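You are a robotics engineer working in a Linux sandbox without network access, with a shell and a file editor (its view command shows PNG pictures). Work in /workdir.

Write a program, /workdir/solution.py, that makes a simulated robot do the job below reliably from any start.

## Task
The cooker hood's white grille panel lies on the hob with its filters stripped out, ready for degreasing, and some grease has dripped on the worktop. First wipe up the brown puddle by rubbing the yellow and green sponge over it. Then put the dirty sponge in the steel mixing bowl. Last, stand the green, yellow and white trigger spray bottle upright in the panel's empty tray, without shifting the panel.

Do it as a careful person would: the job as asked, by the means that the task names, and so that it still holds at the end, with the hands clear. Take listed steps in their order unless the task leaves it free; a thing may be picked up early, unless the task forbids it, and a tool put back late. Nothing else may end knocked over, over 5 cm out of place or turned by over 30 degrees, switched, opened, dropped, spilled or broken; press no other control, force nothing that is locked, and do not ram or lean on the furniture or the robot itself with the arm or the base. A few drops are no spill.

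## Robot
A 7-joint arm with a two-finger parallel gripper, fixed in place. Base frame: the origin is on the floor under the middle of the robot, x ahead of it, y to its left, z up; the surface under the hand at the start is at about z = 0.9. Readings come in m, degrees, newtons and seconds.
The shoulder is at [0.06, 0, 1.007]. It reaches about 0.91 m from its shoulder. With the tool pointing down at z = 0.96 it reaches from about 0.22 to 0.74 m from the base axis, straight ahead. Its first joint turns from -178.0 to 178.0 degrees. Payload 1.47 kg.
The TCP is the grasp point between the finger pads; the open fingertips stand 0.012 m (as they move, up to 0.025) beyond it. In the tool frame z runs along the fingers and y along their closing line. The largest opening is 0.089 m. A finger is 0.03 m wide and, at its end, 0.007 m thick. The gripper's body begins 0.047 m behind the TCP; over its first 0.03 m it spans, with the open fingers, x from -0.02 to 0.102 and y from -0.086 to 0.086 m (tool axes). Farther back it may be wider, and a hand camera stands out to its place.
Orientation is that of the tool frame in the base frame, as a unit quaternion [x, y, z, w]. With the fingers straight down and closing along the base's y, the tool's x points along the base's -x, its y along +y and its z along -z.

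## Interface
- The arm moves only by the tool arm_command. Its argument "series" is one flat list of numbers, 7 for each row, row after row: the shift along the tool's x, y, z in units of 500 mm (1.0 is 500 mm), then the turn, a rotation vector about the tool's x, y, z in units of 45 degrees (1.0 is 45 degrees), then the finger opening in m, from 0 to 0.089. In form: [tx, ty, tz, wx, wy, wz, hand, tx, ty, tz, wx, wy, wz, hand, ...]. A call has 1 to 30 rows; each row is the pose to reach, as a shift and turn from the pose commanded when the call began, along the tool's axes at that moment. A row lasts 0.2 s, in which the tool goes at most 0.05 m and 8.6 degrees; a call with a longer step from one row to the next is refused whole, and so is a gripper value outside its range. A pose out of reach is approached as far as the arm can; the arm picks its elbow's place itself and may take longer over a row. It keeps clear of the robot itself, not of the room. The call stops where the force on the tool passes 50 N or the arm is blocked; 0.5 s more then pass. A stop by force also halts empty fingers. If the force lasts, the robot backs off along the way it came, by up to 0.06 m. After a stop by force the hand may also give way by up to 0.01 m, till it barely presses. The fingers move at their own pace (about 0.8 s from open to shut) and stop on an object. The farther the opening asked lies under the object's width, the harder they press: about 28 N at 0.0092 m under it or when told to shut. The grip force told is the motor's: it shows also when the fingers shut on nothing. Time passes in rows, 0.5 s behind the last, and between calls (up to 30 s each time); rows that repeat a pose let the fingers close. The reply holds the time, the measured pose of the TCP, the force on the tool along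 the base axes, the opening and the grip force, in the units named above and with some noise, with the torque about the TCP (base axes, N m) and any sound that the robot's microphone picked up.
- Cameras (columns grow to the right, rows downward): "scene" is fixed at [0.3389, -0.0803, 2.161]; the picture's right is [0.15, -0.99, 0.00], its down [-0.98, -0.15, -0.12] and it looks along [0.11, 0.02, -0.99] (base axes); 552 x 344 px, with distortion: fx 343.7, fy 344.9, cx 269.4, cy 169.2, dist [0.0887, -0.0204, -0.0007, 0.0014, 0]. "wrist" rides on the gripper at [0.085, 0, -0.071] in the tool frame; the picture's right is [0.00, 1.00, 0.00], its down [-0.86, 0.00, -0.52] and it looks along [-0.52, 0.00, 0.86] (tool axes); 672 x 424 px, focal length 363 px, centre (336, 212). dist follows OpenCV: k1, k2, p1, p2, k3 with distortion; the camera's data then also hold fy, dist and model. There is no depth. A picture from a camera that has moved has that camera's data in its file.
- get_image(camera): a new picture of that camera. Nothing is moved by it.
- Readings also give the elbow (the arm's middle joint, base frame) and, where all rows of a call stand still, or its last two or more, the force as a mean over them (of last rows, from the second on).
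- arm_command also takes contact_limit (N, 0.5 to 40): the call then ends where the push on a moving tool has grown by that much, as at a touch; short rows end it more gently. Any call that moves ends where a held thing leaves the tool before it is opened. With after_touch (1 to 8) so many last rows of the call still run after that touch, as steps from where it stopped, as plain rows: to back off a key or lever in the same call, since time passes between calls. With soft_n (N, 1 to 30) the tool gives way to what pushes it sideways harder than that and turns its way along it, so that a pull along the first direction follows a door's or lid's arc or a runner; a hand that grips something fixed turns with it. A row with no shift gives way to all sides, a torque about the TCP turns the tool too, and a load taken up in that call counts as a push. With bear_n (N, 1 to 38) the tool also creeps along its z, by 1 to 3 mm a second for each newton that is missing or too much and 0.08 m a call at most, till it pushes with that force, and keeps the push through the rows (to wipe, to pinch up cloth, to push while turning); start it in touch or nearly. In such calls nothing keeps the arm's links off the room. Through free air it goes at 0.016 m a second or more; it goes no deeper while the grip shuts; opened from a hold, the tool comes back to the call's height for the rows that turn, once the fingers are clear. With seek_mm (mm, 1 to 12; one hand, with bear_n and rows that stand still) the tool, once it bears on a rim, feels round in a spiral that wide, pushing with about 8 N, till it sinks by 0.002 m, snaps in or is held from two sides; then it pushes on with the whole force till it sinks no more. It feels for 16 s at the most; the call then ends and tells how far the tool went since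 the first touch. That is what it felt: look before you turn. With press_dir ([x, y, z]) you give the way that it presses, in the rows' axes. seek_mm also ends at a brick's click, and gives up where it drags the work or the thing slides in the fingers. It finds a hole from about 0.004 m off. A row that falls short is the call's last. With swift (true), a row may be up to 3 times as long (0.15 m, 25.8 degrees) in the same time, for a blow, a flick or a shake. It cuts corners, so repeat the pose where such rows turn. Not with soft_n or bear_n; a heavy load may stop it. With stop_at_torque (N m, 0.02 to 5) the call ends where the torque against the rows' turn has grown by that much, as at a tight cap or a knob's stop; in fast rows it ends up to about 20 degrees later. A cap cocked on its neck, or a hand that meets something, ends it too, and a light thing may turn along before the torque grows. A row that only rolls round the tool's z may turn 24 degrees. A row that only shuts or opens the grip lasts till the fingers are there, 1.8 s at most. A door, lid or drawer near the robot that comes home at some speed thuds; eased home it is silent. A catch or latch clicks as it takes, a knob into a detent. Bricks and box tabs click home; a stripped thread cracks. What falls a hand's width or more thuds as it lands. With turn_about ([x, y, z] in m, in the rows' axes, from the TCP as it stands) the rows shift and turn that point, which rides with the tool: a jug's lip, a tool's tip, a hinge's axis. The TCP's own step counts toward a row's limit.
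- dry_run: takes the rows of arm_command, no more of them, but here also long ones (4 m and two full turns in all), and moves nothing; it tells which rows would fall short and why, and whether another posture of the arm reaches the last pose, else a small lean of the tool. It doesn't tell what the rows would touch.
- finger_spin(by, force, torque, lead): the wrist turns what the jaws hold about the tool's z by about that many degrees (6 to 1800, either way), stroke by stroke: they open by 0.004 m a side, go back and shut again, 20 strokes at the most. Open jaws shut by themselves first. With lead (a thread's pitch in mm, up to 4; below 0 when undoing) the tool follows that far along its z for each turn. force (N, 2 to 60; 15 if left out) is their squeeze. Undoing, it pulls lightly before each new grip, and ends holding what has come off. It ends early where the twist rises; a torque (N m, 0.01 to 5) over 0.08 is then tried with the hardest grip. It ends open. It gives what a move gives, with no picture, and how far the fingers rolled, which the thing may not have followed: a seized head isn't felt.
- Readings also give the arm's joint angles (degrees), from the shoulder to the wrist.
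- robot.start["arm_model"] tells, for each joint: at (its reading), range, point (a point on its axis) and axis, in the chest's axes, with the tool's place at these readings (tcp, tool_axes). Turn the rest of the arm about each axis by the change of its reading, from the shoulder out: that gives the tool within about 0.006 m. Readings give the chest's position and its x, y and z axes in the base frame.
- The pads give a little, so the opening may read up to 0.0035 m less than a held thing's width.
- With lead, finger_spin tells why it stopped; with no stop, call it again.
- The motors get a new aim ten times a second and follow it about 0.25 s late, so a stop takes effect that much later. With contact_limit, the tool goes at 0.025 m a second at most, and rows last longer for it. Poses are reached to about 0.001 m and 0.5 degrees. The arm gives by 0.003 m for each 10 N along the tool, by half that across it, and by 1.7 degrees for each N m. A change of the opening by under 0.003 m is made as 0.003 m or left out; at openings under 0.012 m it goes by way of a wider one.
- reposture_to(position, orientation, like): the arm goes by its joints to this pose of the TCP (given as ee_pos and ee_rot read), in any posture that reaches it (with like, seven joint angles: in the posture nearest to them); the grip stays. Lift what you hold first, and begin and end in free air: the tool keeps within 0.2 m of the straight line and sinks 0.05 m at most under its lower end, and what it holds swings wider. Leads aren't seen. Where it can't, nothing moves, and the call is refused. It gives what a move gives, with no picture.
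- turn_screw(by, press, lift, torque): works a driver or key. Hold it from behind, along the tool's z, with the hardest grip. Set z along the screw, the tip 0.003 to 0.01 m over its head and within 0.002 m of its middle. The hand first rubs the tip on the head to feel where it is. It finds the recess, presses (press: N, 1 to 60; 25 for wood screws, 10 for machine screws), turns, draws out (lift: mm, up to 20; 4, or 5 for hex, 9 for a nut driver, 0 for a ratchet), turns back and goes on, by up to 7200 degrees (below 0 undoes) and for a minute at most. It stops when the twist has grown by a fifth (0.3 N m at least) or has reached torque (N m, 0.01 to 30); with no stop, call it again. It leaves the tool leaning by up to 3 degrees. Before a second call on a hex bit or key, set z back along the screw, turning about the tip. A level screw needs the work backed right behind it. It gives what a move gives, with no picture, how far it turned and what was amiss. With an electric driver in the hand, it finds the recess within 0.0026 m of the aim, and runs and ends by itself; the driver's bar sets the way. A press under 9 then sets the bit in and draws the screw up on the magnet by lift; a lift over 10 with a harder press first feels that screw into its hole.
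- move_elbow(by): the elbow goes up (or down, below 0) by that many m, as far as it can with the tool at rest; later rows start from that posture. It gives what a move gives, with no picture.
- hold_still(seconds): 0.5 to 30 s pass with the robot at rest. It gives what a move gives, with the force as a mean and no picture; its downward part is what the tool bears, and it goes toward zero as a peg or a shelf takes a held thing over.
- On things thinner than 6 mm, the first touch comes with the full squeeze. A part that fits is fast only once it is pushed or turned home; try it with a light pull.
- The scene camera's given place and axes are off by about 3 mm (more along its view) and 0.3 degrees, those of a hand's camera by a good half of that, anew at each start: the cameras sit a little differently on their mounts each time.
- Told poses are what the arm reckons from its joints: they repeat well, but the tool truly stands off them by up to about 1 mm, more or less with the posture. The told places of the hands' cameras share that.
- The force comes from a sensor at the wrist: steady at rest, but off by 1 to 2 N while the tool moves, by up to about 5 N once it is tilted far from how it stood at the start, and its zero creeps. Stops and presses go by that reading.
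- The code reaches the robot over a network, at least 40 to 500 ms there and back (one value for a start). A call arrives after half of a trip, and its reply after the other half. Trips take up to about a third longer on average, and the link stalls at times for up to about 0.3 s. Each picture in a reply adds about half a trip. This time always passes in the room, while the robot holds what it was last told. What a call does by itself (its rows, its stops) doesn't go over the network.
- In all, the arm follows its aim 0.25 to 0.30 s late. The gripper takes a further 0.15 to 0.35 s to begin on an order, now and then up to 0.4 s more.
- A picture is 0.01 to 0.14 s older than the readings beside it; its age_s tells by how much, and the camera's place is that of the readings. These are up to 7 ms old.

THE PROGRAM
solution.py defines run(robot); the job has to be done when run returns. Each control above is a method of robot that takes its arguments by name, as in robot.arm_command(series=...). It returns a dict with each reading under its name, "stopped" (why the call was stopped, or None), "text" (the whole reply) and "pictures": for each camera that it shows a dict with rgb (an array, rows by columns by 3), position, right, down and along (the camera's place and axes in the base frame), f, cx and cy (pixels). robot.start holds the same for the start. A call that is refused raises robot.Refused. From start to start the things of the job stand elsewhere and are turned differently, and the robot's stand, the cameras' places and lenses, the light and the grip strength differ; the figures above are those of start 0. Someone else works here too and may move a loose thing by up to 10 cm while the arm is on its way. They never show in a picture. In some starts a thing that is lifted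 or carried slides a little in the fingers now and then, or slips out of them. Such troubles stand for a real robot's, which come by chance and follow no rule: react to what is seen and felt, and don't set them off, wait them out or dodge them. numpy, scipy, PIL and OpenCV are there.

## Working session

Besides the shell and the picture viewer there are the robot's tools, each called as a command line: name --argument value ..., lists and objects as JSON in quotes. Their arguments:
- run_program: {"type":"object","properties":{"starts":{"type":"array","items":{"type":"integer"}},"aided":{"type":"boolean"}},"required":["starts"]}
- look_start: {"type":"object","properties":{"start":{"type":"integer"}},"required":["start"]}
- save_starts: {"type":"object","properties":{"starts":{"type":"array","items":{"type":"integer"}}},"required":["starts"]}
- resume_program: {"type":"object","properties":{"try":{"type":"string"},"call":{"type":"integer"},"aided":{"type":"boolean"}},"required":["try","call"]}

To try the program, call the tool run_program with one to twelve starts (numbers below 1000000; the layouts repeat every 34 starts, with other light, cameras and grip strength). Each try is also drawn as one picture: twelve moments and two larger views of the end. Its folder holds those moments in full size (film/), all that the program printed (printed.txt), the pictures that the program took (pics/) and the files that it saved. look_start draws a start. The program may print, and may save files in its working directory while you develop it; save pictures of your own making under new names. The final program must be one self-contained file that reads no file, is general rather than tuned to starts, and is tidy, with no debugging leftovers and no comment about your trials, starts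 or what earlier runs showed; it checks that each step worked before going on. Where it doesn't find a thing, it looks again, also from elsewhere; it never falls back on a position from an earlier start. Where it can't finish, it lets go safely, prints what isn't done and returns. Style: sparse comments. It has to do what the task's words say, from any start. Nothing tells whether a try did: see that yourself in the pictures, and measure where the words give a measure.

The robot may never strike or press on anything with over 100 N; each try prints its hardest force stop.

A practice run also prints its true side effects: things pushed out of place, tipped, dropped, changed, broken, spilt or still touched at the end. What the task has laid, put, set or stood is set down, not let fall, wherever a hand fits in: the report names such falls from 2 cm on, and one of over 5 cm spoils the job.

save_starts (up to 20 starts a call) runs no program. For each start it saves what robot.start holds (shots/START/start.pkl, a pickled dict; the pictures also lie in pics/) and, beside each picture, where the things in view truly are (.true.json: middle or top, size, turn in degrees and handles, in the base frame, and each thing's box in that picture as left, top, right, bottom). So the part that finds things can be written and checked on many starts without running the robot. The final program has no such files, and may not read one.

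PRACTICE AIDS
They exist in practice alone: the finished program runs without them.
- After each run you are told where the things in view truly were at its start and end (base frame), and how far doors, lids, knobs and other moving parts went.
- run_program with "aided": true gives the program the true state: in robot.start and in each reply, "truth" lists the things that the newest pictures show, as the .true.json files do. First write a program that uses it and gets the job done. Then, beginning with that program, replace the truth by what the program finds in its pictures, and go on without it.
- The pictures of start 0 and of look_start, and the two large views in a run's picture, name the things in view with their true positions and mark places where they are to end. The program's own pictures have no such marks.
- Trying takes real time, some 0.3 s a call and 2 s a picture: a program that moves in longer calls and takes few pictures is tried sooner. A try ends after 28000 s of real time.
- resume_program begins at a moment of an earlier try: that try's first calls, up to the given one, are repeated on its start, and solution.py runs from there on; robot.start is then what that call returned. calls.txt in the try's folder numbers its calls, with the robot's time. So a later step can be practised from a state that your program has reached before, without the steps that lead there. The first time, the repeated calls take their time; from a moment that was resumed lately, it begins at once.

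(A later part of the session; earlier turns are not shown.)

```bash
cd /workdir; wc -l src/*.py; cat build.sh; cat t_drop.py; cat src/e_job.py
```

```text
   52 src/a_head.py
  432 src/b_see.py
  194 src/c_model.py
  143 src/d_move.py
  639 src/e_job.py
   42 src/z_debug.py
 1502 total
#!/bin/bash
cd /workdir; cat src/a_head.py src/b_see.py src/c_model.py src/d_move.py src/e_job.py > core.py
cp core.py solution.py; if [ "$1" != final ]; then cat src/z_debug.py >> solution.py; fi
if [ -n "$2" ]; then cat $2 >> solution.py; fi
python3 -c "import solution"


import zlib
_whole = _run
def _dropping(robot):
    """Emulated slips: the fingers open by themselves once in a move."""
    rng = np.random.default_rng(zlib.crc32(np.asarray(robot.start["pictures"]["scene"]["rgb"]).tobytes()))
    kind = KINDS[rng.integers(len(KINDS))]
    real, done = Arm.follow, []
    def follow(arm, *route, step=0.04, **o):
        names = [x.name for x in _tb.extract_stack()]
        hit = {'look': 'grease_left' in names, 'bowl': 'put_sponge_in_bowl' in names and 'go_to' in names,
               'over': 'put_sponge_in_bowl' in names and 'go_to' in names,
               'rim': 'move_upright' in names and 'contact_limit' in o}[kind]
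        if not hit or done:
            return real(arm, *route, step=step, **o)
        done.append(1)
        poses = along([arm.pose, *route], 0.005 if kind == 'rim' else step, 0.14)[1:]
        k = len(poses) - 1 if kind == 'over' else int(rng.uniform(0.2, 0.9) * len(poses))
        real(arm, *poses[:k + 1], step=0.04 if kind != 'rim' else 0.018) if kind != 'rim' else real(arm, poses[k], step=0.018)
        arm.state = robot.arm_command(series=[0.0] * 6 + [0.066])
        arm.state = robot.arm_command(series=[0.0] * 6 + [arm.opening])
        print('drop', kind, np.round(arm.pose[0], 2), arm.state["gripper_width"], arm.state["gripper_force"])
        return False
    Arm.follow = follow
    _whole(robot)
_run = _dropping
# ---------------------------------------------------------------- the job

@dataclass
class Hold:
    """A grasp of the bottle's body, in the bottle's axes. Unrolled, the camera is toward the head."""
    height: float
    azimuth: float
    dip: float
    roll: float
    opening: float

    def pose(self, bottle):
        place = self.height * UP - STAND_OFF * heading(self.azimuth)
        rotation = tool_axes(self.azimuth, self.dip) @ turn(UP, self.roll)
        return bottle.foot + bottle.axes @ place, bottle.axes @ rotation

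    def approach(self, bottle):
        distances = (0.2, 0.07, 0) if bottle.upright else (0.075, 0)
        return [backed(self.pose(bottle), distance) for distance in distances]

    def load(self):
        """The bottle as balls in the tool frame."""
        position, rotation = self.pose(Bottle(np.zeros(3), UP))
        return np.array([(*(height * UP - position) @ rotation, radius) for height, radius in
                         ((0.03, 0.031), (0.07, 0.03), (0.11, 0.03), (0.15, 0.03), (0.21, 0.045))])


class Job:
    def __init__(self, robot):
        self.robot, self.arm = robot, Arm(robot)
        self.casts = {camera: colour_cast(picture) for camera, picture in robot.start["pictures"].items()}
        self.room = self.puddle = self.sponge = None
        self.wiped = False
        self.bowl_place = None  # where the bowl stood before it was pushed aside
        self.tare = None        # the upward force read with the empty hand at the bottle

    # ---- looking

    def picture(self, camera):
        return self.robot.get_image(camera=camera)["pictures"][camera]

    def look(self, camera):
        return View(self.picture(camera), self.casts[camera])

    def bearing(self, point):
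        offset = point - self.arm.kinematics.shoulder
        return np.arctan2(offset[1], offset[0])

    def twist(self, pose):
        """How far a downward hand is turned from having its camera outward."""
        return angle_between(pointing_down(self.bearing(pose[0])), pose[1])

    def survey(self):
        """Finds the panel, the door, the bowl and the puddle, swinging the raised hand about if need be."""
        pictures = dict(self.robot.start["pictures"])
        for swings, bearing in enumerate((0.6, -0.5, 0.0, 0.2, None)):
            views = [View(pictures[camera], self.casts[camera]) for camera in ("scene", "wrist")]
            panel = self.room.panel if self.room else find_panel(views[0]) or (swings > 2 and find_panel(views[1]))
            if panel:
                if not self.room:
                    self.room = Room(panel, panel)
                    self.casts = {camera: colour_cast(pictures[camera], panel) for camera in pictures}
                    views = [View(pictures[camera], self.casts[camera]) for camera in ("scene", "wrist")]
                for view in views:
                    self.note_bowl(view)
                self.room.wall = self.room.wall or find_wall(views[0], panel)
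                self.room.bottle = self.room.bottle or find_bottle(views[0], self.room.floor_at)
                seen = [find_puddle(view, panel, self.room.bowl) for view in views] + [self.puddle]
                self.puddle = max((p for p in seen if p is not None), key=len, default=None)
                if self.room.bowl is not None and self.puddle is not None:
                    return
            if bearing is not None:
                self.swing_round(bearing)
                pictures = {camera: self.picture(camera) for camera in pictures}
        raise Trouble("the panel, the bowl or the puddle was not found")

    def swing_round(self, bearing):
        pose = at_height(0.42 * heading(bearing), 1.25), tool_axes(bearing, 0.9)
        kinematics, joints = self.arm.kinematics, self.arm.joints
        q = kinematics.postures(pose, joints)
        self.arm.reposture(pose, q[np.argmax(kinematics.ease(q) - 0.2 * np.abs(q - joints).max(1))])

    def note_bowl(self, view):
        bowl = find_bowl(view, self.room.panel)
        if bowl is not None:
            self.room.bowl = bowl

    def look_closely(self, find, point, distance, views=2, dips=(1.0, 0.7, 0.45)):
        """Points the hand's camera at a place, from several sides, until the thing shows."""
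        arm = self.arm
        for aside in (0, 0.5, -0.5):
            for dip, extra in product(dips, (0, 0.08)):
                rotation = tool_axes(self.bearing(point) + aside, dip)
                pose = point - rotation @ (unit((-0.38, 0, 0.92)) * (distance + extra) + CAMERA), rotation
                if arm.hand_gap([pose], self.room)[0] > 0.03 and arm.merit([pose], self.room) > 0.3:
                    arm.go_to([pose], self.room)
                    found, views = find(self.look("wrist"), self.room.floor_at), views - 1
                    if found or not views:
                        return found
                    break
        return None

    def search(self, find, hint):
        """Looks for a thing from overhead, then all over the worktop with the hand higher than the bottle."""
        places = [self.room.panel.world((x, y, TOP)) for x, y in
                  ((-0.33, 0.3), (-0.33, -0.05), (-0.1, -0.46), (-0.33, -0.42), (-0.05, 0), (-0.3, 0.55), (0, 0.38))]
        if hint is not None:
            places = [hint] + sorted((place for place in places if flat_distance(place, hint) > 0.08),
                                     key=lambda place: flat_distance(place, hint))
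        for place in places:
            found = find(self.look("scene"), self.room.floor_at) or self.look_closely(find, place, 0.48, 1, (0.7, 1.0))
            if found:
                return found
        return None

    # ---- the sponge

    def holds_sponge(self):
        if self.sponge and self.arm.state["gripper_force"] < 2.5:
            self.let_go(OPEN)
        return bool(self.sponge)

    def let_go(self, opening):
        self.arm.grip(opening)
        self.sponge, self.arm.load = None, np.zeros((0, 4))

    def sponge_grasp(self, sponge):
        """A grasp from straight above with room for the hand: its route and the opening."""
        arm, options = self.arm, []
        rise = 0.13 if self.room.in_bowl(sponge.centre) else 0.075
        for spare, flip in product((0.026, 0.014), (0, np.pi)):
            opening = sponge.size[1] + spare
            grasp = sponge.centre + UP * (sponge.size[2] / 2 + 0.001), pointing_down(sponge.yaw + flip)
            route = [shifted(grasp, rise * UP), grasp]
            gap = arm.hand_gap(route, self.room, opening, ignore=("floor", "inside")).min()
            merit = arm.merit(route, self.room) if gap > 0.008 else 0
            if merit > 0.25:
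                turning = 0.2 * self.twist(grasp) + 0.05 * angle_between(arm.pose[1], grasp[1])
                options.append((merit + min(gap, 0.02) * 20 + spare * 10 - turning, route, opening))
        return max(options, key=lambda option: option[0])[1:] if options else None

    def open_worktop(self, point, margin):
        """Whether the worktop is bare for this far round a point."""
        gap = self.room.gap(np.array([[*at_height(point, TOP + 0.005), 0]]), ignore=("floor",))
        return (self.room.panel.local(point)[0] > margin - 0.49 and gap > margin
                and flat_distance(point, self.room.bowl) > BOWL_R + margin)

    def drag_sponge(self, sponge):
        """Slides a sponge that is too far off or hemmed in to an open place, with closed fingertips."""
        arm, room = self.arm, self.room
        top, puddle = sponge.centre + UP * sponge.size[2] / 2, self.puddle.mean(0)
        places = [room.panel.world((x, y, top[2])) for x in np.arange(-0.4, -0.25, 0.02)
                  for y in np.arange(-0.5, 0.5, 0.02)]
        places = [p for p in places if self.open_worktop(p, 0.085) and flat_distance(p, top) > 0.03
                  and 0.3 < flat_distance(p, arm.kinematics.shoulder) < 0.61]
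        places.sort(key=lambda p: flat_distance(p, top) + 0.5 * max(0, 0.11 - flat_distance(p, puddle)))
        for place in places[:40:4]:
            slide = [(p + (0, 0, 0.012 - sponge.size[2] / 2), turn(UP, sponge.yaw)) for p in (top, place)]
            gaps = room.gap(placed(box_balls(sponge.size), along(slide, 0.01)), ignore=("floor",))
            if gaps.min() < min(gaps[0], 0.005) - 0.003:
                continue
            for dip, aside in product((1.4, 1.15, 0.9, 0.7, 0.5), (0, 0.6, -0.6, 1.3, -1.3, 2.2, -2.2)):
                rotation = tool_axes(self.bearing(top) + aside, dip)
                edge = rotation @ (-0.008, 0, finger_tip(0.004))
                route = [(p - edge, rotation) for p in (top + 0.04 * UP, top - 0.006 * UP, place - 0.006 * UP)]
                if arm.hand_gap(route, room, 0.004).min() > 0.01 and arm.merit(route, room) > 0.2:
                    arm.grip(0.004)
                    if arm.go_to(route, room):
                        arm.follow(shifted(route[1], -0.008 * UP), step=0.01, contact_limit=4)
                    z = arm.pose[0][2]
                    if arm.state["stopped"] and abs(z - route[1][0][2]) < 0.016:
                        arm.follow(raised(route[2], z), step=0.012, bear_n=5, press_dir=(-rotation[2]).tolist())
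                    arm.follow(shifted(arm.pose, 0.06 * UP))
                    return place
        raise Trouble("the sponge lies where the hand cannot take it")

    def take_sponge(self, sponge, route, opening):
        arm, (hover, grasp) = self.arm, route
        arm.opening, near = opening, shifted(grasp, 0.03 * UP)
        if arm.go_to(route, self.room) and arm.follow(near) and arm.follow(grasp, contact_limit=4):
            arm.grip(0.66 * sponge.size[1])
            arm.follow(near)
            if arm.state["gripper_force"] > 4:
                self.sponge = sponge
                arm.load = box_balls(sponge.size) + (0, 0, 0.003 + sponge.size[2] / 2, 0)
                return not self.room.in_bowl(sponge.centre) or arm.follow(hover)
            arm.follow(grasp, contact_limit=3)
            arm.grip(opening)
        arm.follow(raised(arm.pose, hover[0][2]))
        return False

    def pick_sponge(self):
        arm, sponge, hint = self.arm, None, None
        for _ in range(10):
            self.note_bowl(self.look("scene"))
            sponge = sponge or self.search(find_sponge, hint)
            if not sponge:
                raise Trouble("the sponge was not found")
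            hint, seen, grasp = sponge.centre, None, self.sponge_grasp(sponge)
            if grasp:
                arm.opening = grasp[1]
                arm.go_to(grasp[0], self.room)
                seen = find_sponge(self.look("wrist"), self.room.floor_at)
            seen = seen or self.look_closely(find_sponge, hint, 0.25)
            if not seen or flat_distance(seen.centre, hint) > 0.025:
                sponge = seen
                continue
            sponge, grasp = None, self.sponge_grasp(seen)
            if not grasp:
                hint = self.drag_sponge(seen)
            elif self.take_sponge(seen, *grasp) and self.holds_sponge():
                return
        raise Trouble("the sponge could not be picked up")

    # ---- wiping

    def grease_left(self):
        """Looks past the held sponge at the puddle's place and gives the points that are still brown."""
        arm, middle, poses = self.arm, self.puddle.mean(0), []
        for azimuth, side in product(np.radians(np.arange(0, 360, 15)), (-1, 1)):
            rotation = pointing_down(azimuth)
            pose = at_height(middle + rotation @ (0.01, 0.16 * side, 0), TOP + 0.19), rotation
            if self.twist(pose) < 1.9:
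                cost = angle_between(arm.pose[1], rotation) + 2 * flat_distance(arm.pose[0], pose[0])
                poses.append((cost + 0.3 * self.twist(pose) + 3 * (not self.open_worktop(pose[0], 0.06)), pose))
        tried = []
        for _, pose in sorted(poses, key=lambda option: option[0]):
            if len(tried) == 4 or any(flat_distance(pose[0], other) < 0.1 for other in tried):
                continue
            if arm.hand_gap([pose], self.room)[0] > 0.02 and arm.merit([pose], self.room) > 0.5:
                tried.append(pose[0])
                arm.go_to([pose], self.room)
                if not self.holds_sponge():
                    return None
                self.note_bowl(self.look("scene"))
                grease = find_grease(self.look("wrist"), self.puddle, self.room)
                if grease is not None:
                    return grease
        return self.puddle

    def rub_plan(self, grease):
        """Lanes over the grease, to and fro, at the turn of the hand that covers most of it."""
        arm, (length, width, height), plans = self.arm, self.sponge.size, []
        balls = np.vstack([hand_balls(arm.opening), arm.load])
        for azimuth in self.room.panel.yaw + np.radians(np.arange(0, 360, 15)):
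            axes, rotation = turn(UP, azimuth), pointing_down(azimuth)
            local = grease @ axes
            low, high = local.min(0), local.max(0)
            inset = min(0.12 * width, (high[1] - low[1]) / 2)
            count = int(np.ceil((high[1] - low[1] - 2 * inset) / (0.36 * width))) + 1
< truncated lines 291-402 >
...   if not self.holds_sponge():
                self.pick_sponge()
            self.note_bowl(self.look("scene"))
            if self.bowl_place is not None:
                place, self.bowl_place = self.bowl_place, None
                if not self.push_bowl(place):
                    print("Not done: pushing the bowl back to its place.")
                continue
            aimed, (above, low) = self.room.bowl, self.bowl_route()
            if not arm.go_to([above, low], self.room) or not self.holds_sponge():
                continue
            self.note_bowl(self.look("scene"))
            if flat_distance(aimed, self.room.bowl) > 0.012:
                continue
            arm.follow(shifted(low, -0.008 * UP), contact_limit=2.5)
            if self.holds_sponge() and arm.pose[0][2] > low[0][2] + 0.035:
                arm.follow(above)
                self.grease_left()
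                continue
            self.let_go(0.075)
            arm.follow(raised(above, BOWL_RIM + 0.15))
            if self.sponge_is_in_bowl():
                return
        raise Trouble("the sponge is not in the bowl")

    # ---- the bottle

    def holds_for(self, bottle):
        """The grasps that leave room for the hand, with their scores, best first.
        A standing bottle is taken low down with the camera underneath, away from the trigger."""
        room, options = replace(self.room, bottle=bottle), []
        if bottle.upright:
            ahead, best_height, best_dip = self.bearing(bottle.foot), 0.06, 0.5
            kinds = [(height, aside, dip, roll) for aside in range(-60, 61, 10) for dip in (14, 23, 32, 40)
                     for roll, heights in ((180, (0.07, 0.085, 0.1, 0.12, 0.14)), (0, (0.143,))) for height in heights]
        else:
            ahead, best_height, best_dip = 0, 0.09, 0.2
            kinds = [(height, aside, dip, roll) for height in (0.07, 0.095, 0.125) for aside in range(-30, 31, 10)
                     for roll, dips in ((0, range(-36, 13, 8)), (180, range(8, 41, 8))) for dip in dips]
        for (height, *angles), opening in product(kinds, (OPEN, 0.077)):
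            aside, dip, roll = np.radians(angles)
            hold = Hold(height, ahead + aside, dip, roll, opening)
            route = hold.approach(bottle)
            gap = self.arm.hand_gap(route, room, opening, ignore=("bottle", "head", "floor")).min()
            if gap > 0.004:
                found = room.distances(placed(hand_balls(opening), route[-1:])[0, :, :3])
                own = min((found[name] - hand_balls(opening)[:, 3]).min() for name in ("bottle", "head", "floor"))
                if not bottle.upright:
                    own = min(own, self.arm.hand_gap(route[-1:], room, 2 * BOTTLE_R, ignore=("bottle",))[0])
                gap = min(gap, 3 * own + 0.002)
            if gap > 0.004:
                cost = (15 * (OPEN - opening) + 0.2 * abs(aside) + 0.6 * abs(dip - best_dip)
                        + (14 if bottle.upright else 5) * abs(height - best_height) + 0.5 * (bottle.upright and not roll))
                options.append((min(gap, 0.02) / 0.02 - cost, hold))
        return sorted(options, key=lambda option: -option[0])

    def tray_routes(self, bottle, hold):
        """Ways to lower the upright bottle into the tray and to back off from it."""
        centre = self.room.tray.centre
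        skew = hold.azimuth - self.bearing(bottle.foot) if bottle.upright else 0.2
        for short, aside in product((0, 0.04, 0.08), (skew / 2, skew, -0.35, 0.35)):
            spot = centre - short * heading(self.bearing(centre))
            azimuth = self.bearing(spot) + aside
            stood = replace(hold, azimuth=azimuth).pose(Bottle(spot, UP))
            route = [shifted(stood, 0.035 * UP), stood, shifted(stood, 0.06 * UP - 0.12 * heading(azimuth))]
            if self.arm.hand_gap(route, self.room, OPEN, ignore=("bottle", "head")).min() > 0.012:
                yield route

    def laying_routes(self, bottle, hold):
        """Ways to lay a fallen bottle down nearer to the robot, for a better grasp."""
        panel = self.room.panel
        for side, y in product((1, -1), (0.15, 0.25, 0.05, 0.35)):
            axis, middle = panel.axes @ (0, side, 0), panel.world((-0.33, y, TOP + BOTTLE_R))
            if not bottle.upright and all(self.open_worktop(middle + k * axis, 0.06) for k in (-0.1, 0, 0.14)):
                laid = hold.pose(Bottle(middle - 0.1 * axis, axis))
                route = [shifted(laid, 0.05 * UP), laid, backed(laid, 0.1)]
                if self.arm.hand_gap(route, self.room, OPEN, ignore=("bottle", "head", "floor")).min() > 0.015:
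                    yield route

    def lift_route(self, bottle, hold, goal):
        """A standing bottle stays low as far as the hob; a lying one comes up and nearer, to be turned."""
        grasp = hold.pose(bottle)
        if not bottle.upright:
            near = self.arm.kinematics.shoulder + 0.52 * heading(self.bearing(grasp[0]))
            return [shifted(grasp, 0.02 * UP), shifted(backed(grasp, 0.075), 0.02 * UP),
                    (at_height(near, 1.13), grasp[1])]
        way = along([raised(grasp, grasp[0][2] + 0.025), raised(goal, grasp[0][2] + 0.025)], 0.01)
        body = self.room.gap(placed(hold.load(), way), ignore=("floor", "door", "bottle", "head"))
        hand = self.room.gap(placed(hand_balls(2 * BOTTLE_R), way), ignore=("floor", "bottle", "head"))
        near = np.flatnonzero((body < 0.035) | (hand < min(0.03, hand[0] - 0.002)))
        edge = way[max(near[0] - 1, 0) if len(near) else 0]
        return [way[0], edge, raised(edge, goal[0][2])]

    def bottle_plan(self, bottle):
        """The best grasp from which the arm also gets to the tray, or else nearer: it and its route there."""
        arm, room, best = self.arm, replace(self.room, bottle=None), None
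        holds = self.holds_for(bottle)
        for routes in (self.tray_routes, self.laying_routes):
            for score, hold in holds:
                if best and score + 0.6 < best[0]:
                    break
                approach = hold.approach(bottle)
                bound = min(0.7, arm.merit(approach, room))
                for onward in routes(bottle, hold):
                    if bound <= 0 or (best and score + bound < best[0] + 0.1):
                        break
                    lift = self.lift_route(bottle, hold, onward[0])
                    if bottle.upright and arm.hand_gap(lift + onward[:1], room, 2 * BOTTLE_R).min() < 0.008:
                        continue
                    route = approach + lift
                    merit = min(bound, *(arm.merit(leg, room) for leg in
                                         ([route + onward] if bottle.upright else [onward, route])))
                    if merit > 0 and (not best or score + merit > best[0]):
                        best = score + merit, hold, onward
                    if merit > 0.4:
                        break
            if best:
                return best[1:]
        raise Trouble("the bottle is where the hand cannot take it")

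    def note_bottle(self, view, floor_at):
        room, bottle = self.room, find_bottle(view, floor_at)
        wall = find_wall(view, room.panel) if view.axes[2, 2] < -0.6 else None
        if wall and abs(wall - (room.wall or wall)) < 0.025:
            room.wall = wall
        room.bottle = bottle or room.bottle
        return bottle

    def see_bottle(self):
        return self.note_bottle(self.look("wrist"), self.room.floor_at)

    def close_in(self, bottle, hold):
        """Comes up to the bottle in stages, aiming anew at each. Gives it as last seen, or backs off."""
        arm, way_back, stages = self.arm, [], len(hold.approach(bottle)) - 1
        for stage in range(stages):
            way_back.insert(0, arm.pose)
            seen = self.see_bottle() or (stage > 0 and bottle)
            if not seen or seen.axis @ bottle.axis < 0.98 or np.linalg.norm(seen.middle - bottle.middle) > 0.02:
                break
            bottle, route = seen, hold.approach(seen)[stage:]
            if arm.hand_gap(route, self.room, ignore=("bottle", "head", "floor")).min() < 0.001:
                break
            if not arm.follow(*route[:2], **({"contact_limit": 3} if len(route) == 2 else {})):
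                break
        else:
            return bottle
        arm.follow(*way_back)
        return None

    def bears_bottle(self):
        return self.tare is not None and self.tare - self.arm.state["contact_force"][2] > 2.2

    def slide(self, hold):
        """How far the upright bottle has slid down in the fingers."""
        view, (position, rotation) = self.look("wrist"), self.arm.pose
        foot = position + STAND_OFF * unit(at_height(rotation[:, 2], 0)) - hold.height * UP
        shapes = Silhouettes(view, [morph(view.greenish, cv2.MORPH_CLOSE, 8), view.yellow], np.ones_like(view.teal), 0)
        return max(np.arange(0, 0.1, 0.003), key=lambda slide: band_overlap(shapes, foot - slide * UP, UP))

    def move_upright(self, hold, goal, **options):
        """Carries the bottle level at the goal's height, making up for its sliding in the fingers."""
        arm = self.arm
        for _ in range(3):
            z = goal[0][2] + self.slide(hold)
            if arm.follow(raised(arm.pose, z), step=0.018) and arm.follow(raised(goal, z), step=0.018, **options):
                return True
            if arm.state["gripper_force"] < 5 and not self.bears_bottle():
                break
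        return False

    def carry_bottle(self, bottle, hold, onward):
        """Lifts the bottle and sets it down at the route's goal; tells whether it got there in the hand."""
        arm, (above, goal, _) = self.arm, onward
        self.tare = arm.state["contact_force"][2]
        arm.grip(2 * BOTTLE_R - 0.009)
        if arm.state["gripper_force"] < 5 or arm.state["gripper_width"] > 0.064:
            return False
        arm.load, lift = hold.load(), self.lift_route(bottle, hold, above)
        self.room.bottle = None
        if bottle.upright:
            way = along([lift[-1], above], 0.01)
            gaps = self.room.gap(placed(arm.load, way), ignore=("floor", "fittings"))
            inside = way[min(np.argmin(gaps) + 4, len(way) - 1)]
            arrived = (self.move_upright(hold, lift[1]) and self.move_upright(hold, inside, contact_limit=3)
                       and self.move_upright(hold, above))
        else:
            try:
                arrived = arm.follow(*lift, step=0.02) and arm.go_to(onward, self.room)
            except Trouble:
                arm.follow(*lift[::-1], step=0.02)
                raise
        return arrived and self.set_bottle_down(goal)

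    def set_bottle_down(self, goal):
        """Lowers the bottle until part of its weight is taken; tells whether it is still gripped then."""
        arm, hanging = self.arm, self.arm.state["contact_force"][2]
        for _ in range(3):
            arm.follow(shifted(goal, -0.015 * UP), step=0.01, contact_limit=3)
            if not arm.state["stopped"] or arm.state["contact_force"][2] > hanging + 0.8:
                break
        gripped = arm.state["gripper_force"] > 5
        if arm.pose[0][2] > goal[0][2] + 0.015 and abs(goal[1][2, 2]) < 0.7:
            # Bring the fingers back down beside the body, from under the trigger.
            arm.grip(2 * BOTTLE_R + 0.005)
            arm.follow(goal, step=0.01, contact_limit=7)
        return gripped

    def stand_bottle_in_tray(self):
        arm, room, set_down = self.arm, self.room, False
        hint = room.bottle.middle if room.bottle else room.panel.world((-0.1, -0.46, TOP))
        tray = find_panel(self.look("scene"))
        if tray and 0.015 < flat_distance(tray.centre, room.panel.centre) < 0.12:
            room.tray = tray
        for attempt in range(10):
            self.note_bowl(self.look("scene"))
            bottle = (attempt > 0 and self.see_bottle()) or self.search(find_bottle, hint)
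            if not bottle:
                raise Trouble("the bottle was not found")
            room.bottle, (x, y, z) = bottle, room.tray.local(bottle.foot)
            if set_down and bottle.upright and z > TOP + 0.03 and abs(x) < 0.14 and abs(y) < 0.22:
                return
            if not bottle.upright or room.wall is None:
                bottle = self.look_closely(self.note_bottle, bottle.middle, 0.3) or bottle
            hint, (hold, onward) = bottle.middle, self.bottle_plan(bottle)
            arm.opening = hold.opening
            route = hold.approach(bottle) + self.lift_route(bottle, hold, onward[0])
            bottle = arm.go_to(route + onward if bottle.upright else route, room) and self.close_in(bottle, hold)
            if bottle:
                set_down = self.carry_bottle(bottle, hold, onward)
                self.release(onward[-1] if set_down else None)
                hint = arm.pose[0] + 0.11 * arm.pose[1][:, 2] - 0.05 * UP
        raise Trouble("the bottle does not stand in the tray")

    # ---- giving way

    def release(self, back=None):
        """Sets down whatever is still held or hangs on the fingers, opens the hand and backs it off."""
        arm = self.arm
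        for _ in range(3):
            if not back and (self.bears_bottle() or len(arm.load) and arm.state["gripper_force"] > 2.5):
                arm.follow(raised(arm.pose, TOP + 0.025), contact_limit=3)
            self.let_go(OPEN)
            if self.bears_bottle():
                arm.follow(shifted(arm.pose, -0.015 * UP), step=0.005, contact_limit=7)
            z, away = arm.pose[0][2], backed(arm.pose, 0.11)
            arm.follow(raised(backed(arm.pose, 0.035), z), back or raised(away, max(away[0][2], z) + 0.01), step=0.02)
            if not self.bears_bottle():
                break
            back = None
        self.tare = None

    def withdraw(self, keep_sponge):
        """Frees the hand and raises it over the worktop's front."""
        with suppress(Trouble, self.robot.Refused):
            if len(self.arm.load) and not (keep_sponge and self.sponge):
                self.release()
            place = self.room.panel.world((-0.33, 0.15, 1.18))
            self.arm.go_to([(place, pointing_down(self.bearing(place)))], self.room)


def run(robot):
    job = Job(robot)
    try:
        job.survey()
    except (Trouble, robot.Refused) as trouble:
        print(f"Nothing is done: {trouble}.")
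        return
    for name, step in (("wiping up the puddle", job.wipe),
                       ("putting the sponge in the bowl", job.put_sponge_in_bowl),
                       ("standing the bottle in the tray", job.stand_bottle_in_tray)):
        for last_try in (False, True):
            try:
                step()
                break
            except (Trouble, robot.Refused) as trouble:
                job.withdraw(keep_sponge=step == job.wipe or not last_try)
                if last_try:
                    print(f"Not done: {name}; {trouble}.")
```

```bash
cd /workdir; cat src/a_head.py src/b_see.py
```

```text
"""Wipe up the puddle, put the sponge in the bowl, stand the spray bottle in the tray."""
from contextlib import suppress
from dataclasses import dataclass, replace
from itertools import islice, product

import cv2
import numpy as np
from scipy.optimize import minimize
from scipy.spatial.transform import Rotation

UP = np.array([0.0, 0.0, 1.0])
TOP = 0.9                                   # height of the worktop
TRAY = TOP + 0.047                          # height of the tray's floor
TRAY_RIM = TOP + 0.058
GRILLE, ROW_PITCH = (0.16, 0.246), 0.041    # half depth and half width of the slotted area
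SPONGE = np.array([0.09, 0.06, 0.031])
BOWL_R, BOWL_RIM, BOWL_FLOOR = 0.13, TOP + 0.125, TOP + 0.007
OPEN = 0.089
CAMERA = np.array([0.085, 0, -0.071])       # in the tool frame
BOTTLE_R = 0.0287
STAND_OFF = 0.011                           # from the TCP to the axis of the held bottle
GREEN_BAND, YELLOW_BAND = (0.007, 0.109), (0.109, 0.153)    # above the bottle's foot


class Trouble(Exception):
    """A step cannot be carried out."""


def unit(v):
    return np.asarray(v, float) / np.linalg.norm(v)


def heading(angle):
    return np.array([np.cos(angle), np.sin(angle), 0.0])


def at_height(p, z):
    return np.array([p[0], p[1], z])


def flat_distance(a, b):
    return float(np.hypot(a[0] - b[0], a[1] - b[1]))


def turn(axis, angle):
    return Rotation.from_rotvec(np.asarray(axis) * angle).as_matrix()


def angle_between(a, b):
    return float(Rotation.from_matrix(a.T @ b).magnitude())


# ---------------------------------------------------------------- seeing

def blur(image, sigma):
    return cv2.GaussianBlur(np.asarray(image, np.float32), (0, 0), sigma)


def disc(radius):
    return cv2.getStructuringElement(cv2.MORPH_ELLIPSE, (2 * radius + 1, 2 * radius + 1))


def morph(mask, operation, radius):
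    return cv2.morphologyEx(mask.astype(np.uint8), operation, disc(radius)) > 0


def blobs(mask, least):
    """The connected parts of a mask, largest first."""
    count, labels, stats, _ = cv2.connectedComponentsWithStats(mask.astype(np.uint8))
    order = sorted(range(1, count), key=lambda k: -stats[k, cv2.CC_STAT_AREA])
    return [labels == k for k in order if stats[k, cv2.CC_STAT_AREA] >= least]


def filled(mask):
    outlines, _ = cv2.findContours(mask.astype(np.uint8), cv2.RETR_EXTERNAL, cv2.CHAIN_APPROX_SIMPLE)
    return cv2.fillPoly(np.zeros(mask.shape, np.uint8), outlines, 1) > 0


def plane(centre, z, half, step):
    """A square grid of points on a level plane; rows run along x, columns along y."""
    ticks = np.arange(-half, half + step / 2, step)
    x, y = np.meshgrid(centre[0] + ticks, centre[1] + ticks, indexing="ij")
    return np.dstack([x, y, np.full_like(x, z)])


class View:
    """A picture with its camera and its colour classes."""

    def __init__(self, picture, cast=(0, 0, 0)):
        self.eye = np.array(picture["position"], float)
        self.axes = np.array([picture[k] for k in ("right", "down", "along")], float)
        fy = picture.get("fy") or picture["f"]
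        self.matrix = np.array([[picture["f"], 0, picture["cx"] - 0.5],
                                [0, fy, picture["cy"] - 0.5], [0, 0, 1]])
        dist = picture.get("dist")
        self.dist = np.zeros(5) if dist is None else np.array(dist, float)
        rgb = np.asarray(picture["rgb"], np.float32)[..., :3]
        self.light = np.log(rgb.mean(2) + 8)
        self.soft = soft = np.log(blur(rgb, 0.7) + 4) - np.asarray(cast, np.float32)
        red, blue = soft[..., 0] - soft[..., 1], soft[..., 2] - soft[..., 1]
        self.warm, self.lilac = red - blue, red + blue
        lit = soft[..., 1] > np.log(38)
        self.greenish = (red < -np.maximum(0.2, 7 / np.exp(soft[..., 1]))) & (blue > 0.38 * red - 0.12) & (blue < 0.12)
        self.teal = self.greenish & (soft[..., 1] > np.log(30)) & (red < -0.3) & (blue > 0.38 * red)
        self.scourer = (soft[..., 1] > np.log(19)) & (red < -0.22) & (blue <= 0.38 * red) & (blue > 1.5 * red)
        pale = np.interp(rgb[..., 1], (30, 45, 90, 130, 235, 253), (-9, -0.45, -0.38, -0.2, -0.2, -0.09))
        self.yellow = (red > -0.2) & (red < np.clip(-0.36 * blue, 0.1, 0.22)) & (blue < pale)
        self.foam = lit & (red > -0.2) & (blue < -0.5) & (red < -0.36 * blue)

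    def project(self, points):
        local = (np.asarray(points, float) - self.eye) @ self.axes.T
        depth = np.maximum(local[..., 2], 1e-3)
        x, y = local[..., 0] / depth, local[..., 1] / depth
        k1, k2, p1, p2, k3 = self.dist
        r = np.minimum(x * x + y * y, 2.5)
        gain = 1 + r * (k1 + r * (k2 + r * k3))
        u = x * gain + 2 * p1 * x * y + p2 * (r + 2 * x * x)
        v = y * gain + 2 * p2 * x * y + p1 * (r + 2 * y * y)
        pixels = np.stack([u, v], -1) * np.diag(self.matrix)[:2] + self.matrix[:2, 2]
        return np.where(local[..., 2:] > 1e-3, np.clip(pixels, -5e3, 5e3), -5e3)

    def rays(self, pixels):
        flat = cv2.undistortPoints(np.asarray(pixels, float).reshape(-1, 1, 2), self.matrix, self.dist)[:, 0]
        return np.column_stack([flat, np.ones(len(flat))]) @ self.axes

    def on_plane(self, pixels, z):
        rays = self.rays(pixels)
        return self.eye + rays * ((z - self.eye[2]) / np.minimum(rays[:, 2:], -1e-3))

    def sample(self, image, points):
        """The values of an image at a two-dimensional array of points in the room."""
        pixels = self.project(points).astype(np.float32)
        return cv2.remap(np.asarray(image, np.float32), pixels, None, cv2.INTER_LINEAR)

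    def shows(self, points):
        pixels = self.project(points)
        return ((pixels > 1) & (pixels < np.array(self.light.shape[::-1]) - 2)).all(-1)


def colour_cast(picture, panel=None):
    """The camera's tint, judged by the grey worktop in front of the hob."""
    view = View(picture)
    grid = plane(panel.world([-0.35, 0.1, 0]), TOP, 0.12, 0.003) if panel else plane((0.5, 0), TOP, 0.3, 0.004)
    colours = view.sample(view.soft, grid)[view.shows(grid)]
    if len(colours) < 1000:
        colours = view.soft.reshape(-1, 3)
    tints = (colours - colours[:, 1:2])[colours[:, 1] > np.log(90)]
    cast = np.zeros(3)
    for reach in (0.25, 0.12, 0.08):
        near = np.linalg.norm(tints - cast, axis=1) < reach
        if near.sum() > 100:
            cast = np.median(tints[near], 0)
    return cast - (0.01, 0, 0.01)


@dataclass
class Panel:
    centre: np.ndarray
    yaw: float              # of the direction from its front to its back

    @property
    def axes(self):
        return turn(UP, self.yaw)

    def local(self, points):
        return (np.asarray(points) - at_height(self.centre, 0)) @ self.axes

    def world(self, points):
        return np.asarray(points) @ self.axes.T + at_height(self.centre, 0)


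def match_grille(view, guess):
    """Slides the pattern of the front rows of slots over the picture."""
    step = 0.002
    along, across = np.meshgrid(np.arange(-0.178, 0.005, step), np.arange(-0.264, 0.265, step),
                                indexing="ij")
    slots = ((along > -GRILLE[0]) & ((along + GRILLE[0]) % ROW_PITCH < 0.8 * ROW_PITCH)
             & (np.abs(across) < GRILLE[1]))
    along, across = np.meshgrid(np.arange(-0.32, 0.12, step), np.arange(-0.4, 0.4, step), indexing="ij")
    grid = guess.world(np.dstack([along, across, np.full_like(along, TRAY)]))
    dark = view.sample(view.warm - view.light, grid)
    dark = cv2.GaussianBlur(dark, (0, 0), sigmaX=3, sigmaY=0.8)
    dark = np.clip(dark - blur(dark, 15), -0.25, 0.25) * view.shows(grid)
    pattern = blur(slots, 1)
    score = cv2.matchTemplate(dark.astype(np.float32), pattern - blur(pattern, 15), cv2.TM_CCOEFF_NORMED)
    peak = np.unravel_index(score.argmax(), score.shape)
    return score[peak], Panel(grid[peak] + guess.axes @ (0.178, 0.264, 0), guess.yaw)


def slots_ahead(view, panel):
    """Whether the strip before the supposed front row is as warm and dark as a row, not white rim."""
    row = np.array([[(x - GRILLE[0], y, TRAY) for y in np.linspace(-0.24, 0.24, 97)]
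                    for x in (0.011, 0.016, 0.021, 0.026)])
    strips = panel.world(row - (ROW_PITCH, 0, 0)), panel.world(row)
    warm, light = ([blur(view.sample(image, strip), 2).mean(0) for strip in strips]
                   for image in (view.warm, view.light))
    seen = view.shows(strips).all((0, 1)) & (warm[1] > 0.2)
    return seen.sum() > 15 and (np.percentile(warm[0][seen] / warm[1][seen], 75)
                                - np.median((light[0] - light[1])[seen]) > 0.41)


def find_panel(view):
    """The grille is a warm-coloured area with rows of slots."""
    step = 0.004
    grid = plane((0.7, 0), TRAY, 0.9, step)
    seen = morph(view.shows(grid), cv2.MORPH_ERODE, 2)
    light = view.sample(view.light, grid)
    warm = blur(view.sample(view.warm, grid), 2)
    stripes = blur(np.abs(light - blur(light, 2.5)), 2.5)
    for least in (0.24, 0.14, 0.34):
        mask = morph(seen & (warm > least) & (stripes > 0.04), cv2.MORPH_CLOSE, 2)
        for blob in blobs(morph(mask, cv2.MORPH_OPEN, 8), 0.025 / step ** 2)[:2]:
            inner = morph(blob, cv2.MORPH_ERODE, 4)
            points, values = grid[inner], (light - blur(light, 6))[inner]
            middle = points.mean(0)

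            def row_contrast(yaw):
                bins = ((points - middle) @ heading(yaw) / step + 400).astype(int)
                return (np.bincount(bins, values) ** 2).sum()

            outward = np.arctan2(middle[1], middle[0])
            yaw = max(outward + np.radians(np.arange(-45, 45, 0.25)), key=row_contrast)
            score, panel = match_grille(view, Panel(middle, yaw))
            if score < 0.66:
                continue
            while slots_ahead(view, panel):
                panel.centre = panel.centre - ROW_PITCH * heading(yaw)
            if view.shows(panel.world([(-0.1, -0.27, TRAY), (-0.1, 0.27, TRAY), (-0.2, 0, TRAY)])).all():
                return panel
    return None


def find_wall(view, panel):
    """How far to the panel's side the worktop ends at the greenish door."""
    side = np.arange(-0.4, -0.9, -0.002)
    along, across = np.meshgrid(np.arange(-0.4, 0.26, 0.004), side, indexing="ij")
    grid = panel.world(np.dstack([along, across, np.full_like(along, TOP)]))
    lilac, light = view.sample(view.lilac, grid), view.sample(view.light, grid)
    seen = view.shows(grid)
    best, wall = 0.06, None
    for k in range(20, len(side) - 20):
        rows = seen[:, k - 20] & seen[:, k + 19]
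        if rows.sum() < 30:
            continue
        change = np.median(lilac[rows, k - 20:k].mean(1) - lilac[rows, k:k + 20].mean(1))
        if change > best:
            gap = np.median(light[rows, k - 8:k + 9], 0).argmin() + k - 8
            best, wall = change, side[gap]
    return wall


def find_bowl(view, panel):
    """The rim is a circle of known size round a dark inside."""
    step = 0.004
    grid = plane((0.5, 0), BOWL_RIM - 0.002, 0.8, step)
    seen = morph(view.shows(grid), cv2.MORPH_ERODE, 2)
    light = blur(view.sample(view.light, grid), 0.7)
    slope = cv2.Sobel(light, -1, 0, 1) + 1j * cv2.Sobel(light, -1, 1, 0)
    edge = seen * slope ** 2 / (np.abs(slope) ** 2 + 0.3)
    ticks = np.arange(-36, 37) * step
    offset = ticks[:, None] + 1j * ticks[None, :] + 1e-9
    ring = np.exp(-0.5 * ((np.abs(offset) - BOWL_R + 0.006) / 0.004) ** 2)
    kernel = ring / ring.sum() * (offset / np.abs(offset)) ** 2
    score = sum(cv2.filter2D(part(edge), -1, part(kernel), borderType=cv2.BORDER_CONSTANT)
                for part in (np.real, np.imag))
    local = panel.local(grid)
    score[(local[..., 0] > -0.25) & (np.abs(local[..., 1]) < 0.3) | (local[..., 0] < -0.5)] = 0
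    peak = np.unravel_index(score.argmax(), score.shape)
    if score[peak] < 0.3:
        return None
    near = np.linalg.norm(grid - grid[peak], axis=2) < 0.01
    centre = np.average(grid[near], 0, np.maximum(score[near] - 0.8 * score[peak], 0))
    return at_height(centre, TOP)


def find_puddle(view, panel, bowl, least=4e-4):
    """Points of the largest brown patch that lies on the bare worktop."""
    step = 0.003
    grid = plane(panel.world([-0.3, 0, 0]), TOP, 0.6, step)
    warm = blur(view.sample(view.warm, grid), 1)
    brown = (warm > 0.3) & (view.sample(view.lilac, grid) > -0.3) & view.shows(grid)
    for blob in blobs(morph(brown, cv2.MORPH_OPEN, 1), least / step ** 2):
        points = grid[blob]
        middle = points.mean(0)
        x, y, _ = panel.local(middle)
        in_bowl = bowl is not None and flat_distance(
            view.on_plane(view.project(middle), BOWL_RIM)[0], bowl) < BOWL_R
        if blob.sum() * step ** 2 > 0.03 or in_bowl or (x > -0.21 and abs(y) < 0.32) or not -0.48 < x < 0.1:
            continue
        rim = morph(blob, cv2.MORPH_DILATE, 7) & ~morph(blob, cv2.MORPH_DILATE, 3)
        if np.median(warm[blob]) - np.median(warm[rim]) > 0.3 and np.median(warm[rim]) < 0.18:
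            return points
    return None


def find_grease(view, puddle, room):
    """The brown points at and round the puddle's place, or None where too little of it shows."""
    step = 0.002
    grid = plane(puddle.mean(0), TOP, 0.12, step)
    place = np.zeros(grid.shape[:2], bool)
    place[tuple(np.clip(np.round((puddle - grid[0, 0])[:, :2] / step), 0, len(grid) - 1).astype(int).T)] = True
    place = morph(place, cv2.MORPH_CLOSE, 3)
    sponge = morph(morph(view.scourer | view.foam, cv2.MORPH_OPEN, 3), cv2.MORPH_DILATE, 8)
    at_rim = view.on_plane(view.project(grid), BOWL_RIM).reshape(grid.shape)
    seen = (morph(view.shows(grid), cv2.MORPH_ERODE, 2) & (view.sample(sponge, grid) == 0)
            & (np.linalg.norm(at_rim[..., :2] - room.bowl[:2], axis=2) > BOWL_R + 0.005)
            & (room.panel.local(grid)[..., 0] < -0.22))
    if seen[place].mean() < 0.8:
        return None
    warm = blur(view.sample(view.warm, grid), 1)
    near = morph(place, cv2.MORPH_DILATE, 20) & seen
    brown = near & (warm > np.median(warm[near & ~place]) + 0.14)
    return grid[np.any(blobs(brown, 6) + [np.zeros_like(brown)], 0)]


class Silhouettes:
    """Compares the outlines of convex bodies with colour masks in a window of a view."""

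    def __init__(self, view, masks, blob, margin):
        rows, cols = np.nonzero(blob)
        size = max(np.ptp(rows), np.ptp(cols)) + 1
        self.corner = np.maximum(np.array([cols.min(), rows.min()]) - int(margin * size), 0)
        window = np.s_[self.corner[1]:rows.max() + int(margin * size) + 1,
                       self.corner[0]:cols.max() + int(margin * size) + 1]
        self.view, self.scale = view, float(np.clip(round(120 / size), 1, 4))
        self.masks = [cv2.resize(m[window].astype(np.float32), None, fx=self.scale, fy=self.scale)
                      for m in masks]

    def draw(self, *bodies):
        """Paints the bodies in their order, each with its number."""
        canvas = np.zeros(self.masks[0].shape, np.uint8)
        for number, points in bodies:
            pixels = (self.view.project(points) - self.corner + 0.5) * self.scale - 0.5
            hull = cv2.convexHull(np.round(pixels * 8).astype(np.int32))
            cv2.fillConvexPoly(canvas, hull, number, shift=3)
        return canvas

    def overlap(self, canvas, number):
        mask, drawn = self.masks[number - 1], canvas == number
        both = mask[drawn].sum()
        return both / (mask.sum() + drawn.sum() - both + 1e-6)


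def best_fit(score, start, steps):
    start, steps = np.asarray(start, float), np.asarray(steps, float)
    simplex = np.vstack([np.zeros(len(start)), np.eye(len(start))])
    found = minimize(lambda x: -score(start + x * steps), simplex[0], method="Nelder-Mead",
                     options=dict(initial_simplex=simplex, xatol=0.03, fatol=1e-3, maxfev=150))
    return start + found.x * steps, -found.fun


def pixel_of(blob):
    return np.mean(np.nonzero(blob), 1)[::-1]


@dataclass
class Sponge:
    centre: np.ndarray
    yaw: float              # of its longer level side
    size: np.ndarray        # length, width and height as it lies
    fit: float


CORNERS = np.array([[x, y, z] for x in (-0.5, 0.5) for y in (-0.5, 0.5) for z in (-0.5, 0.5)])


def find_sponge(view, floor_at):
    """Fits a box, on any of its faces, to the green and yellow patches."""
    best = None
    for blob in blobs(morph(view.scourer | view.foam, cv2.MORPH_CLOSE, 2), 40)[:8]:
        middle = view.on_plane(pixel_of(blob), TOP + 0.02)[0]
        floor = floor_at(middle)
        middle = view.on_plane(pixel_of(blob), floor + 0.02)[0]
        spread = view.on_plane(np.argwhere(blob)[:, ::-1], floor + 0.02)[:, :2]
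        _, sides, angle = cv2.minAreaRect(spread.astype(np.float32))
        if np.linalg.norm(middle[:2]) > 1.0 or not 0.045 < max(sides) < 0.16:
            continue
        if (view.scourer & blob).sum() < 0.03 * blob.sum():
            continue
        shapes = Silhouettes(view, [blob], blob, 0.5)
        for order, handicap in (((0, 1, 2), 0), ((0, 2, 1), 0.06), ((1, 2, 0), 0.08)):
            size = SPONGE[list(order)]

            def overlap(x):
                box = (CORNERS * size * 0.97) @ turn(UP, x[2]).T + [x[0], x[1], floor + size[2] / 2]
                return shapes.overlap(shapes.draw((1, box)), 1)

            starts = [(*middle[:2], np.radians(angle + k)) for k in range(0, 180, 30)]
            x, fit = best_fit(overlap, max(starts, key=overlap), (0.005, 0.005, 0.15))
            if fit - handicap > (best.fit if best else 0.6):
                best = Sponge(np.array([x[0], x[1], floor + size[2] / 2]), x[2], size, fit - handicap)
    return best


@dataclass
class Bottle:
    foot: np.ndarray
    axis: np.ndarray
    fit: float = 1.0

    @property
    def upright(self):
        return self.axis[2] > 0.95

    @property
    def middle(self):
        return self.foot + 0.1 * self.axis

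    @property
    def axes(self):
        """Its z runs from foot to head; where it lies, its x points down."""
        if self.upright:
            return np.eye(3)
        across = unit(np.cross(UP, self.axis))
        return np.column_stack([np.cross(across, self.axis), across, self.axis])


RING = np.array([heading(a) for a in np.linspace(0, 2 * np.pi, 20, endpoint=False)])


def band_overlap(shapes, foot, axis):
    """How well a bottle with this foot and axis explains the green and yellow masks."""
    across = unit(np.cross(axis, (1, 0, 0) if abs(axis[2]) > 0.9 else UP))
    ring = BOTTLE_R * RING[:, :2] @ [across, np.cross(axis, across)]
    bands = [(number, np.vstack([foot + ring + axis * h for h in heights]))
             for number, heights in ((1, GREEN_BAND), (2, YELLOW_BAND), (3, (YELLOW_BAND[1], 0.16)))]
    eye_height = (shapes.view.eye - foot) @ axis
    bands.sort(key=lambda band: -abs((band[1].mean(0) - foot) @ axis - eye_height))
    canvas = shapes.draw(*bands)
    return (shapes.overlap(canvas, 1) + shapes.overlap(canvas, 2)) / 2


def fit_lying_bottle(shapes, green, yellow, floor):
    """Fits a bottle that lies flat; from near by, also one that is propped up on something."""
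    def bottle(x, y, yaw, lift=0.0, slope=0.0):
        axis = heading(yaw) * np.cos(slope) + UP * np.sin(slope)
        return Bottle(np.array([x, y, floor + BOTTLE_R + lift]) - 0.07 * axis, axis)

    def overlap(x):
        tried = bottle(*x)
        sunk = max(0, TOP + BOTTLE_R - min(tried.foot[2], tried.middle[2]))
        return band_overlap(shapes, tried.foot, tried.axis) - 10 * sunk

    green, yellow = shapes.view.on_plane([green, yellow], floor + BOTTLE_R)
    way = yellow - green
    x, fit = best_fit(overlap, [*(green + 0.25 * way)[:2], np.arctan2(way[1], way[0])], (0.006, 0.006, 0.08))
    if np.linalg.norm(green - shapes.view.eye) < 0.6:
        free = [*x, 0, 0]
        for _ in range(3):
            free, better = best_fit(overlap, free, (0.006, 0.006, 0.05, 0.015, 0.15))
        if better > fit + 0.025:
            x, fit = free, better - 0.025
    return replace(bottle(*x), fit=fit - 0.05)


def find_bottle(view, floor_at):
    """Fits the label's green and yellow bands, standing and lying."""
    found = []
    for blob in blobs(morph(view.teal, cv2.MORPH_CLOSE, 2), 25)[:3]:
        reach = max(3, int(0.15 * np.sqrt(blob.sum())))
        blob = morph(view.greenish & morph(blob, cv2.MORPH_DILATE, 2 * reach), cv2.MORPH_CLOSE, reach)
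        beside = morph(blob, cv2.MORPH_DILATE, reach)
        yellows = [y for y in blobs(morph(view.yellow, cv2.MORPH_OPEN, 1), 8) if (y & beside).any()]
        if not yellows:
            continue
        yellow = max(yellows, key=lambda y: (y & beside).sum())
        yellow = filled(yellow)
        shapes = Silhouettes(view, [filled(blob), yellow], blob | yellow, 0.4)
        for z in (TOP, TRAY):
            def overlap(x):
                return band_overlap(shapes, at_height(x, z), UP)

            starts = [view.on_plane(pixel_of(blob), z + 0.045)[0]]
            starts += [view.eye + distance * view.rays(pixel_of(blob))[0] for distance in np.geomspace(0.1, 0.5, 12)]
            x, fit = best_fit(overlap, max(starts, key=overlap)[:2], (0.01, 0.01))
            if abs(floor_at(at_height(x, z)) - z) < 0.02:
                found.append(Bottle(at_height(x, z), UP, fit))
        if not any(bottle.fit > 0.75 for bottle in found):
            floor = floor_at(view.on_plane(pixel_of(blob), TOP + 0.05)[0])
            lying = fit_lying_bottle(shapes, pixel_of(blob), pixel_of(yellow), floor)
            found += [lying] if abs(lying.axis[2]) < 0.7 else []
    return max((bottle for bottle in found if bottle.fit > 0.45), key=lambda bottle: bottle.fit, default=None)
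```

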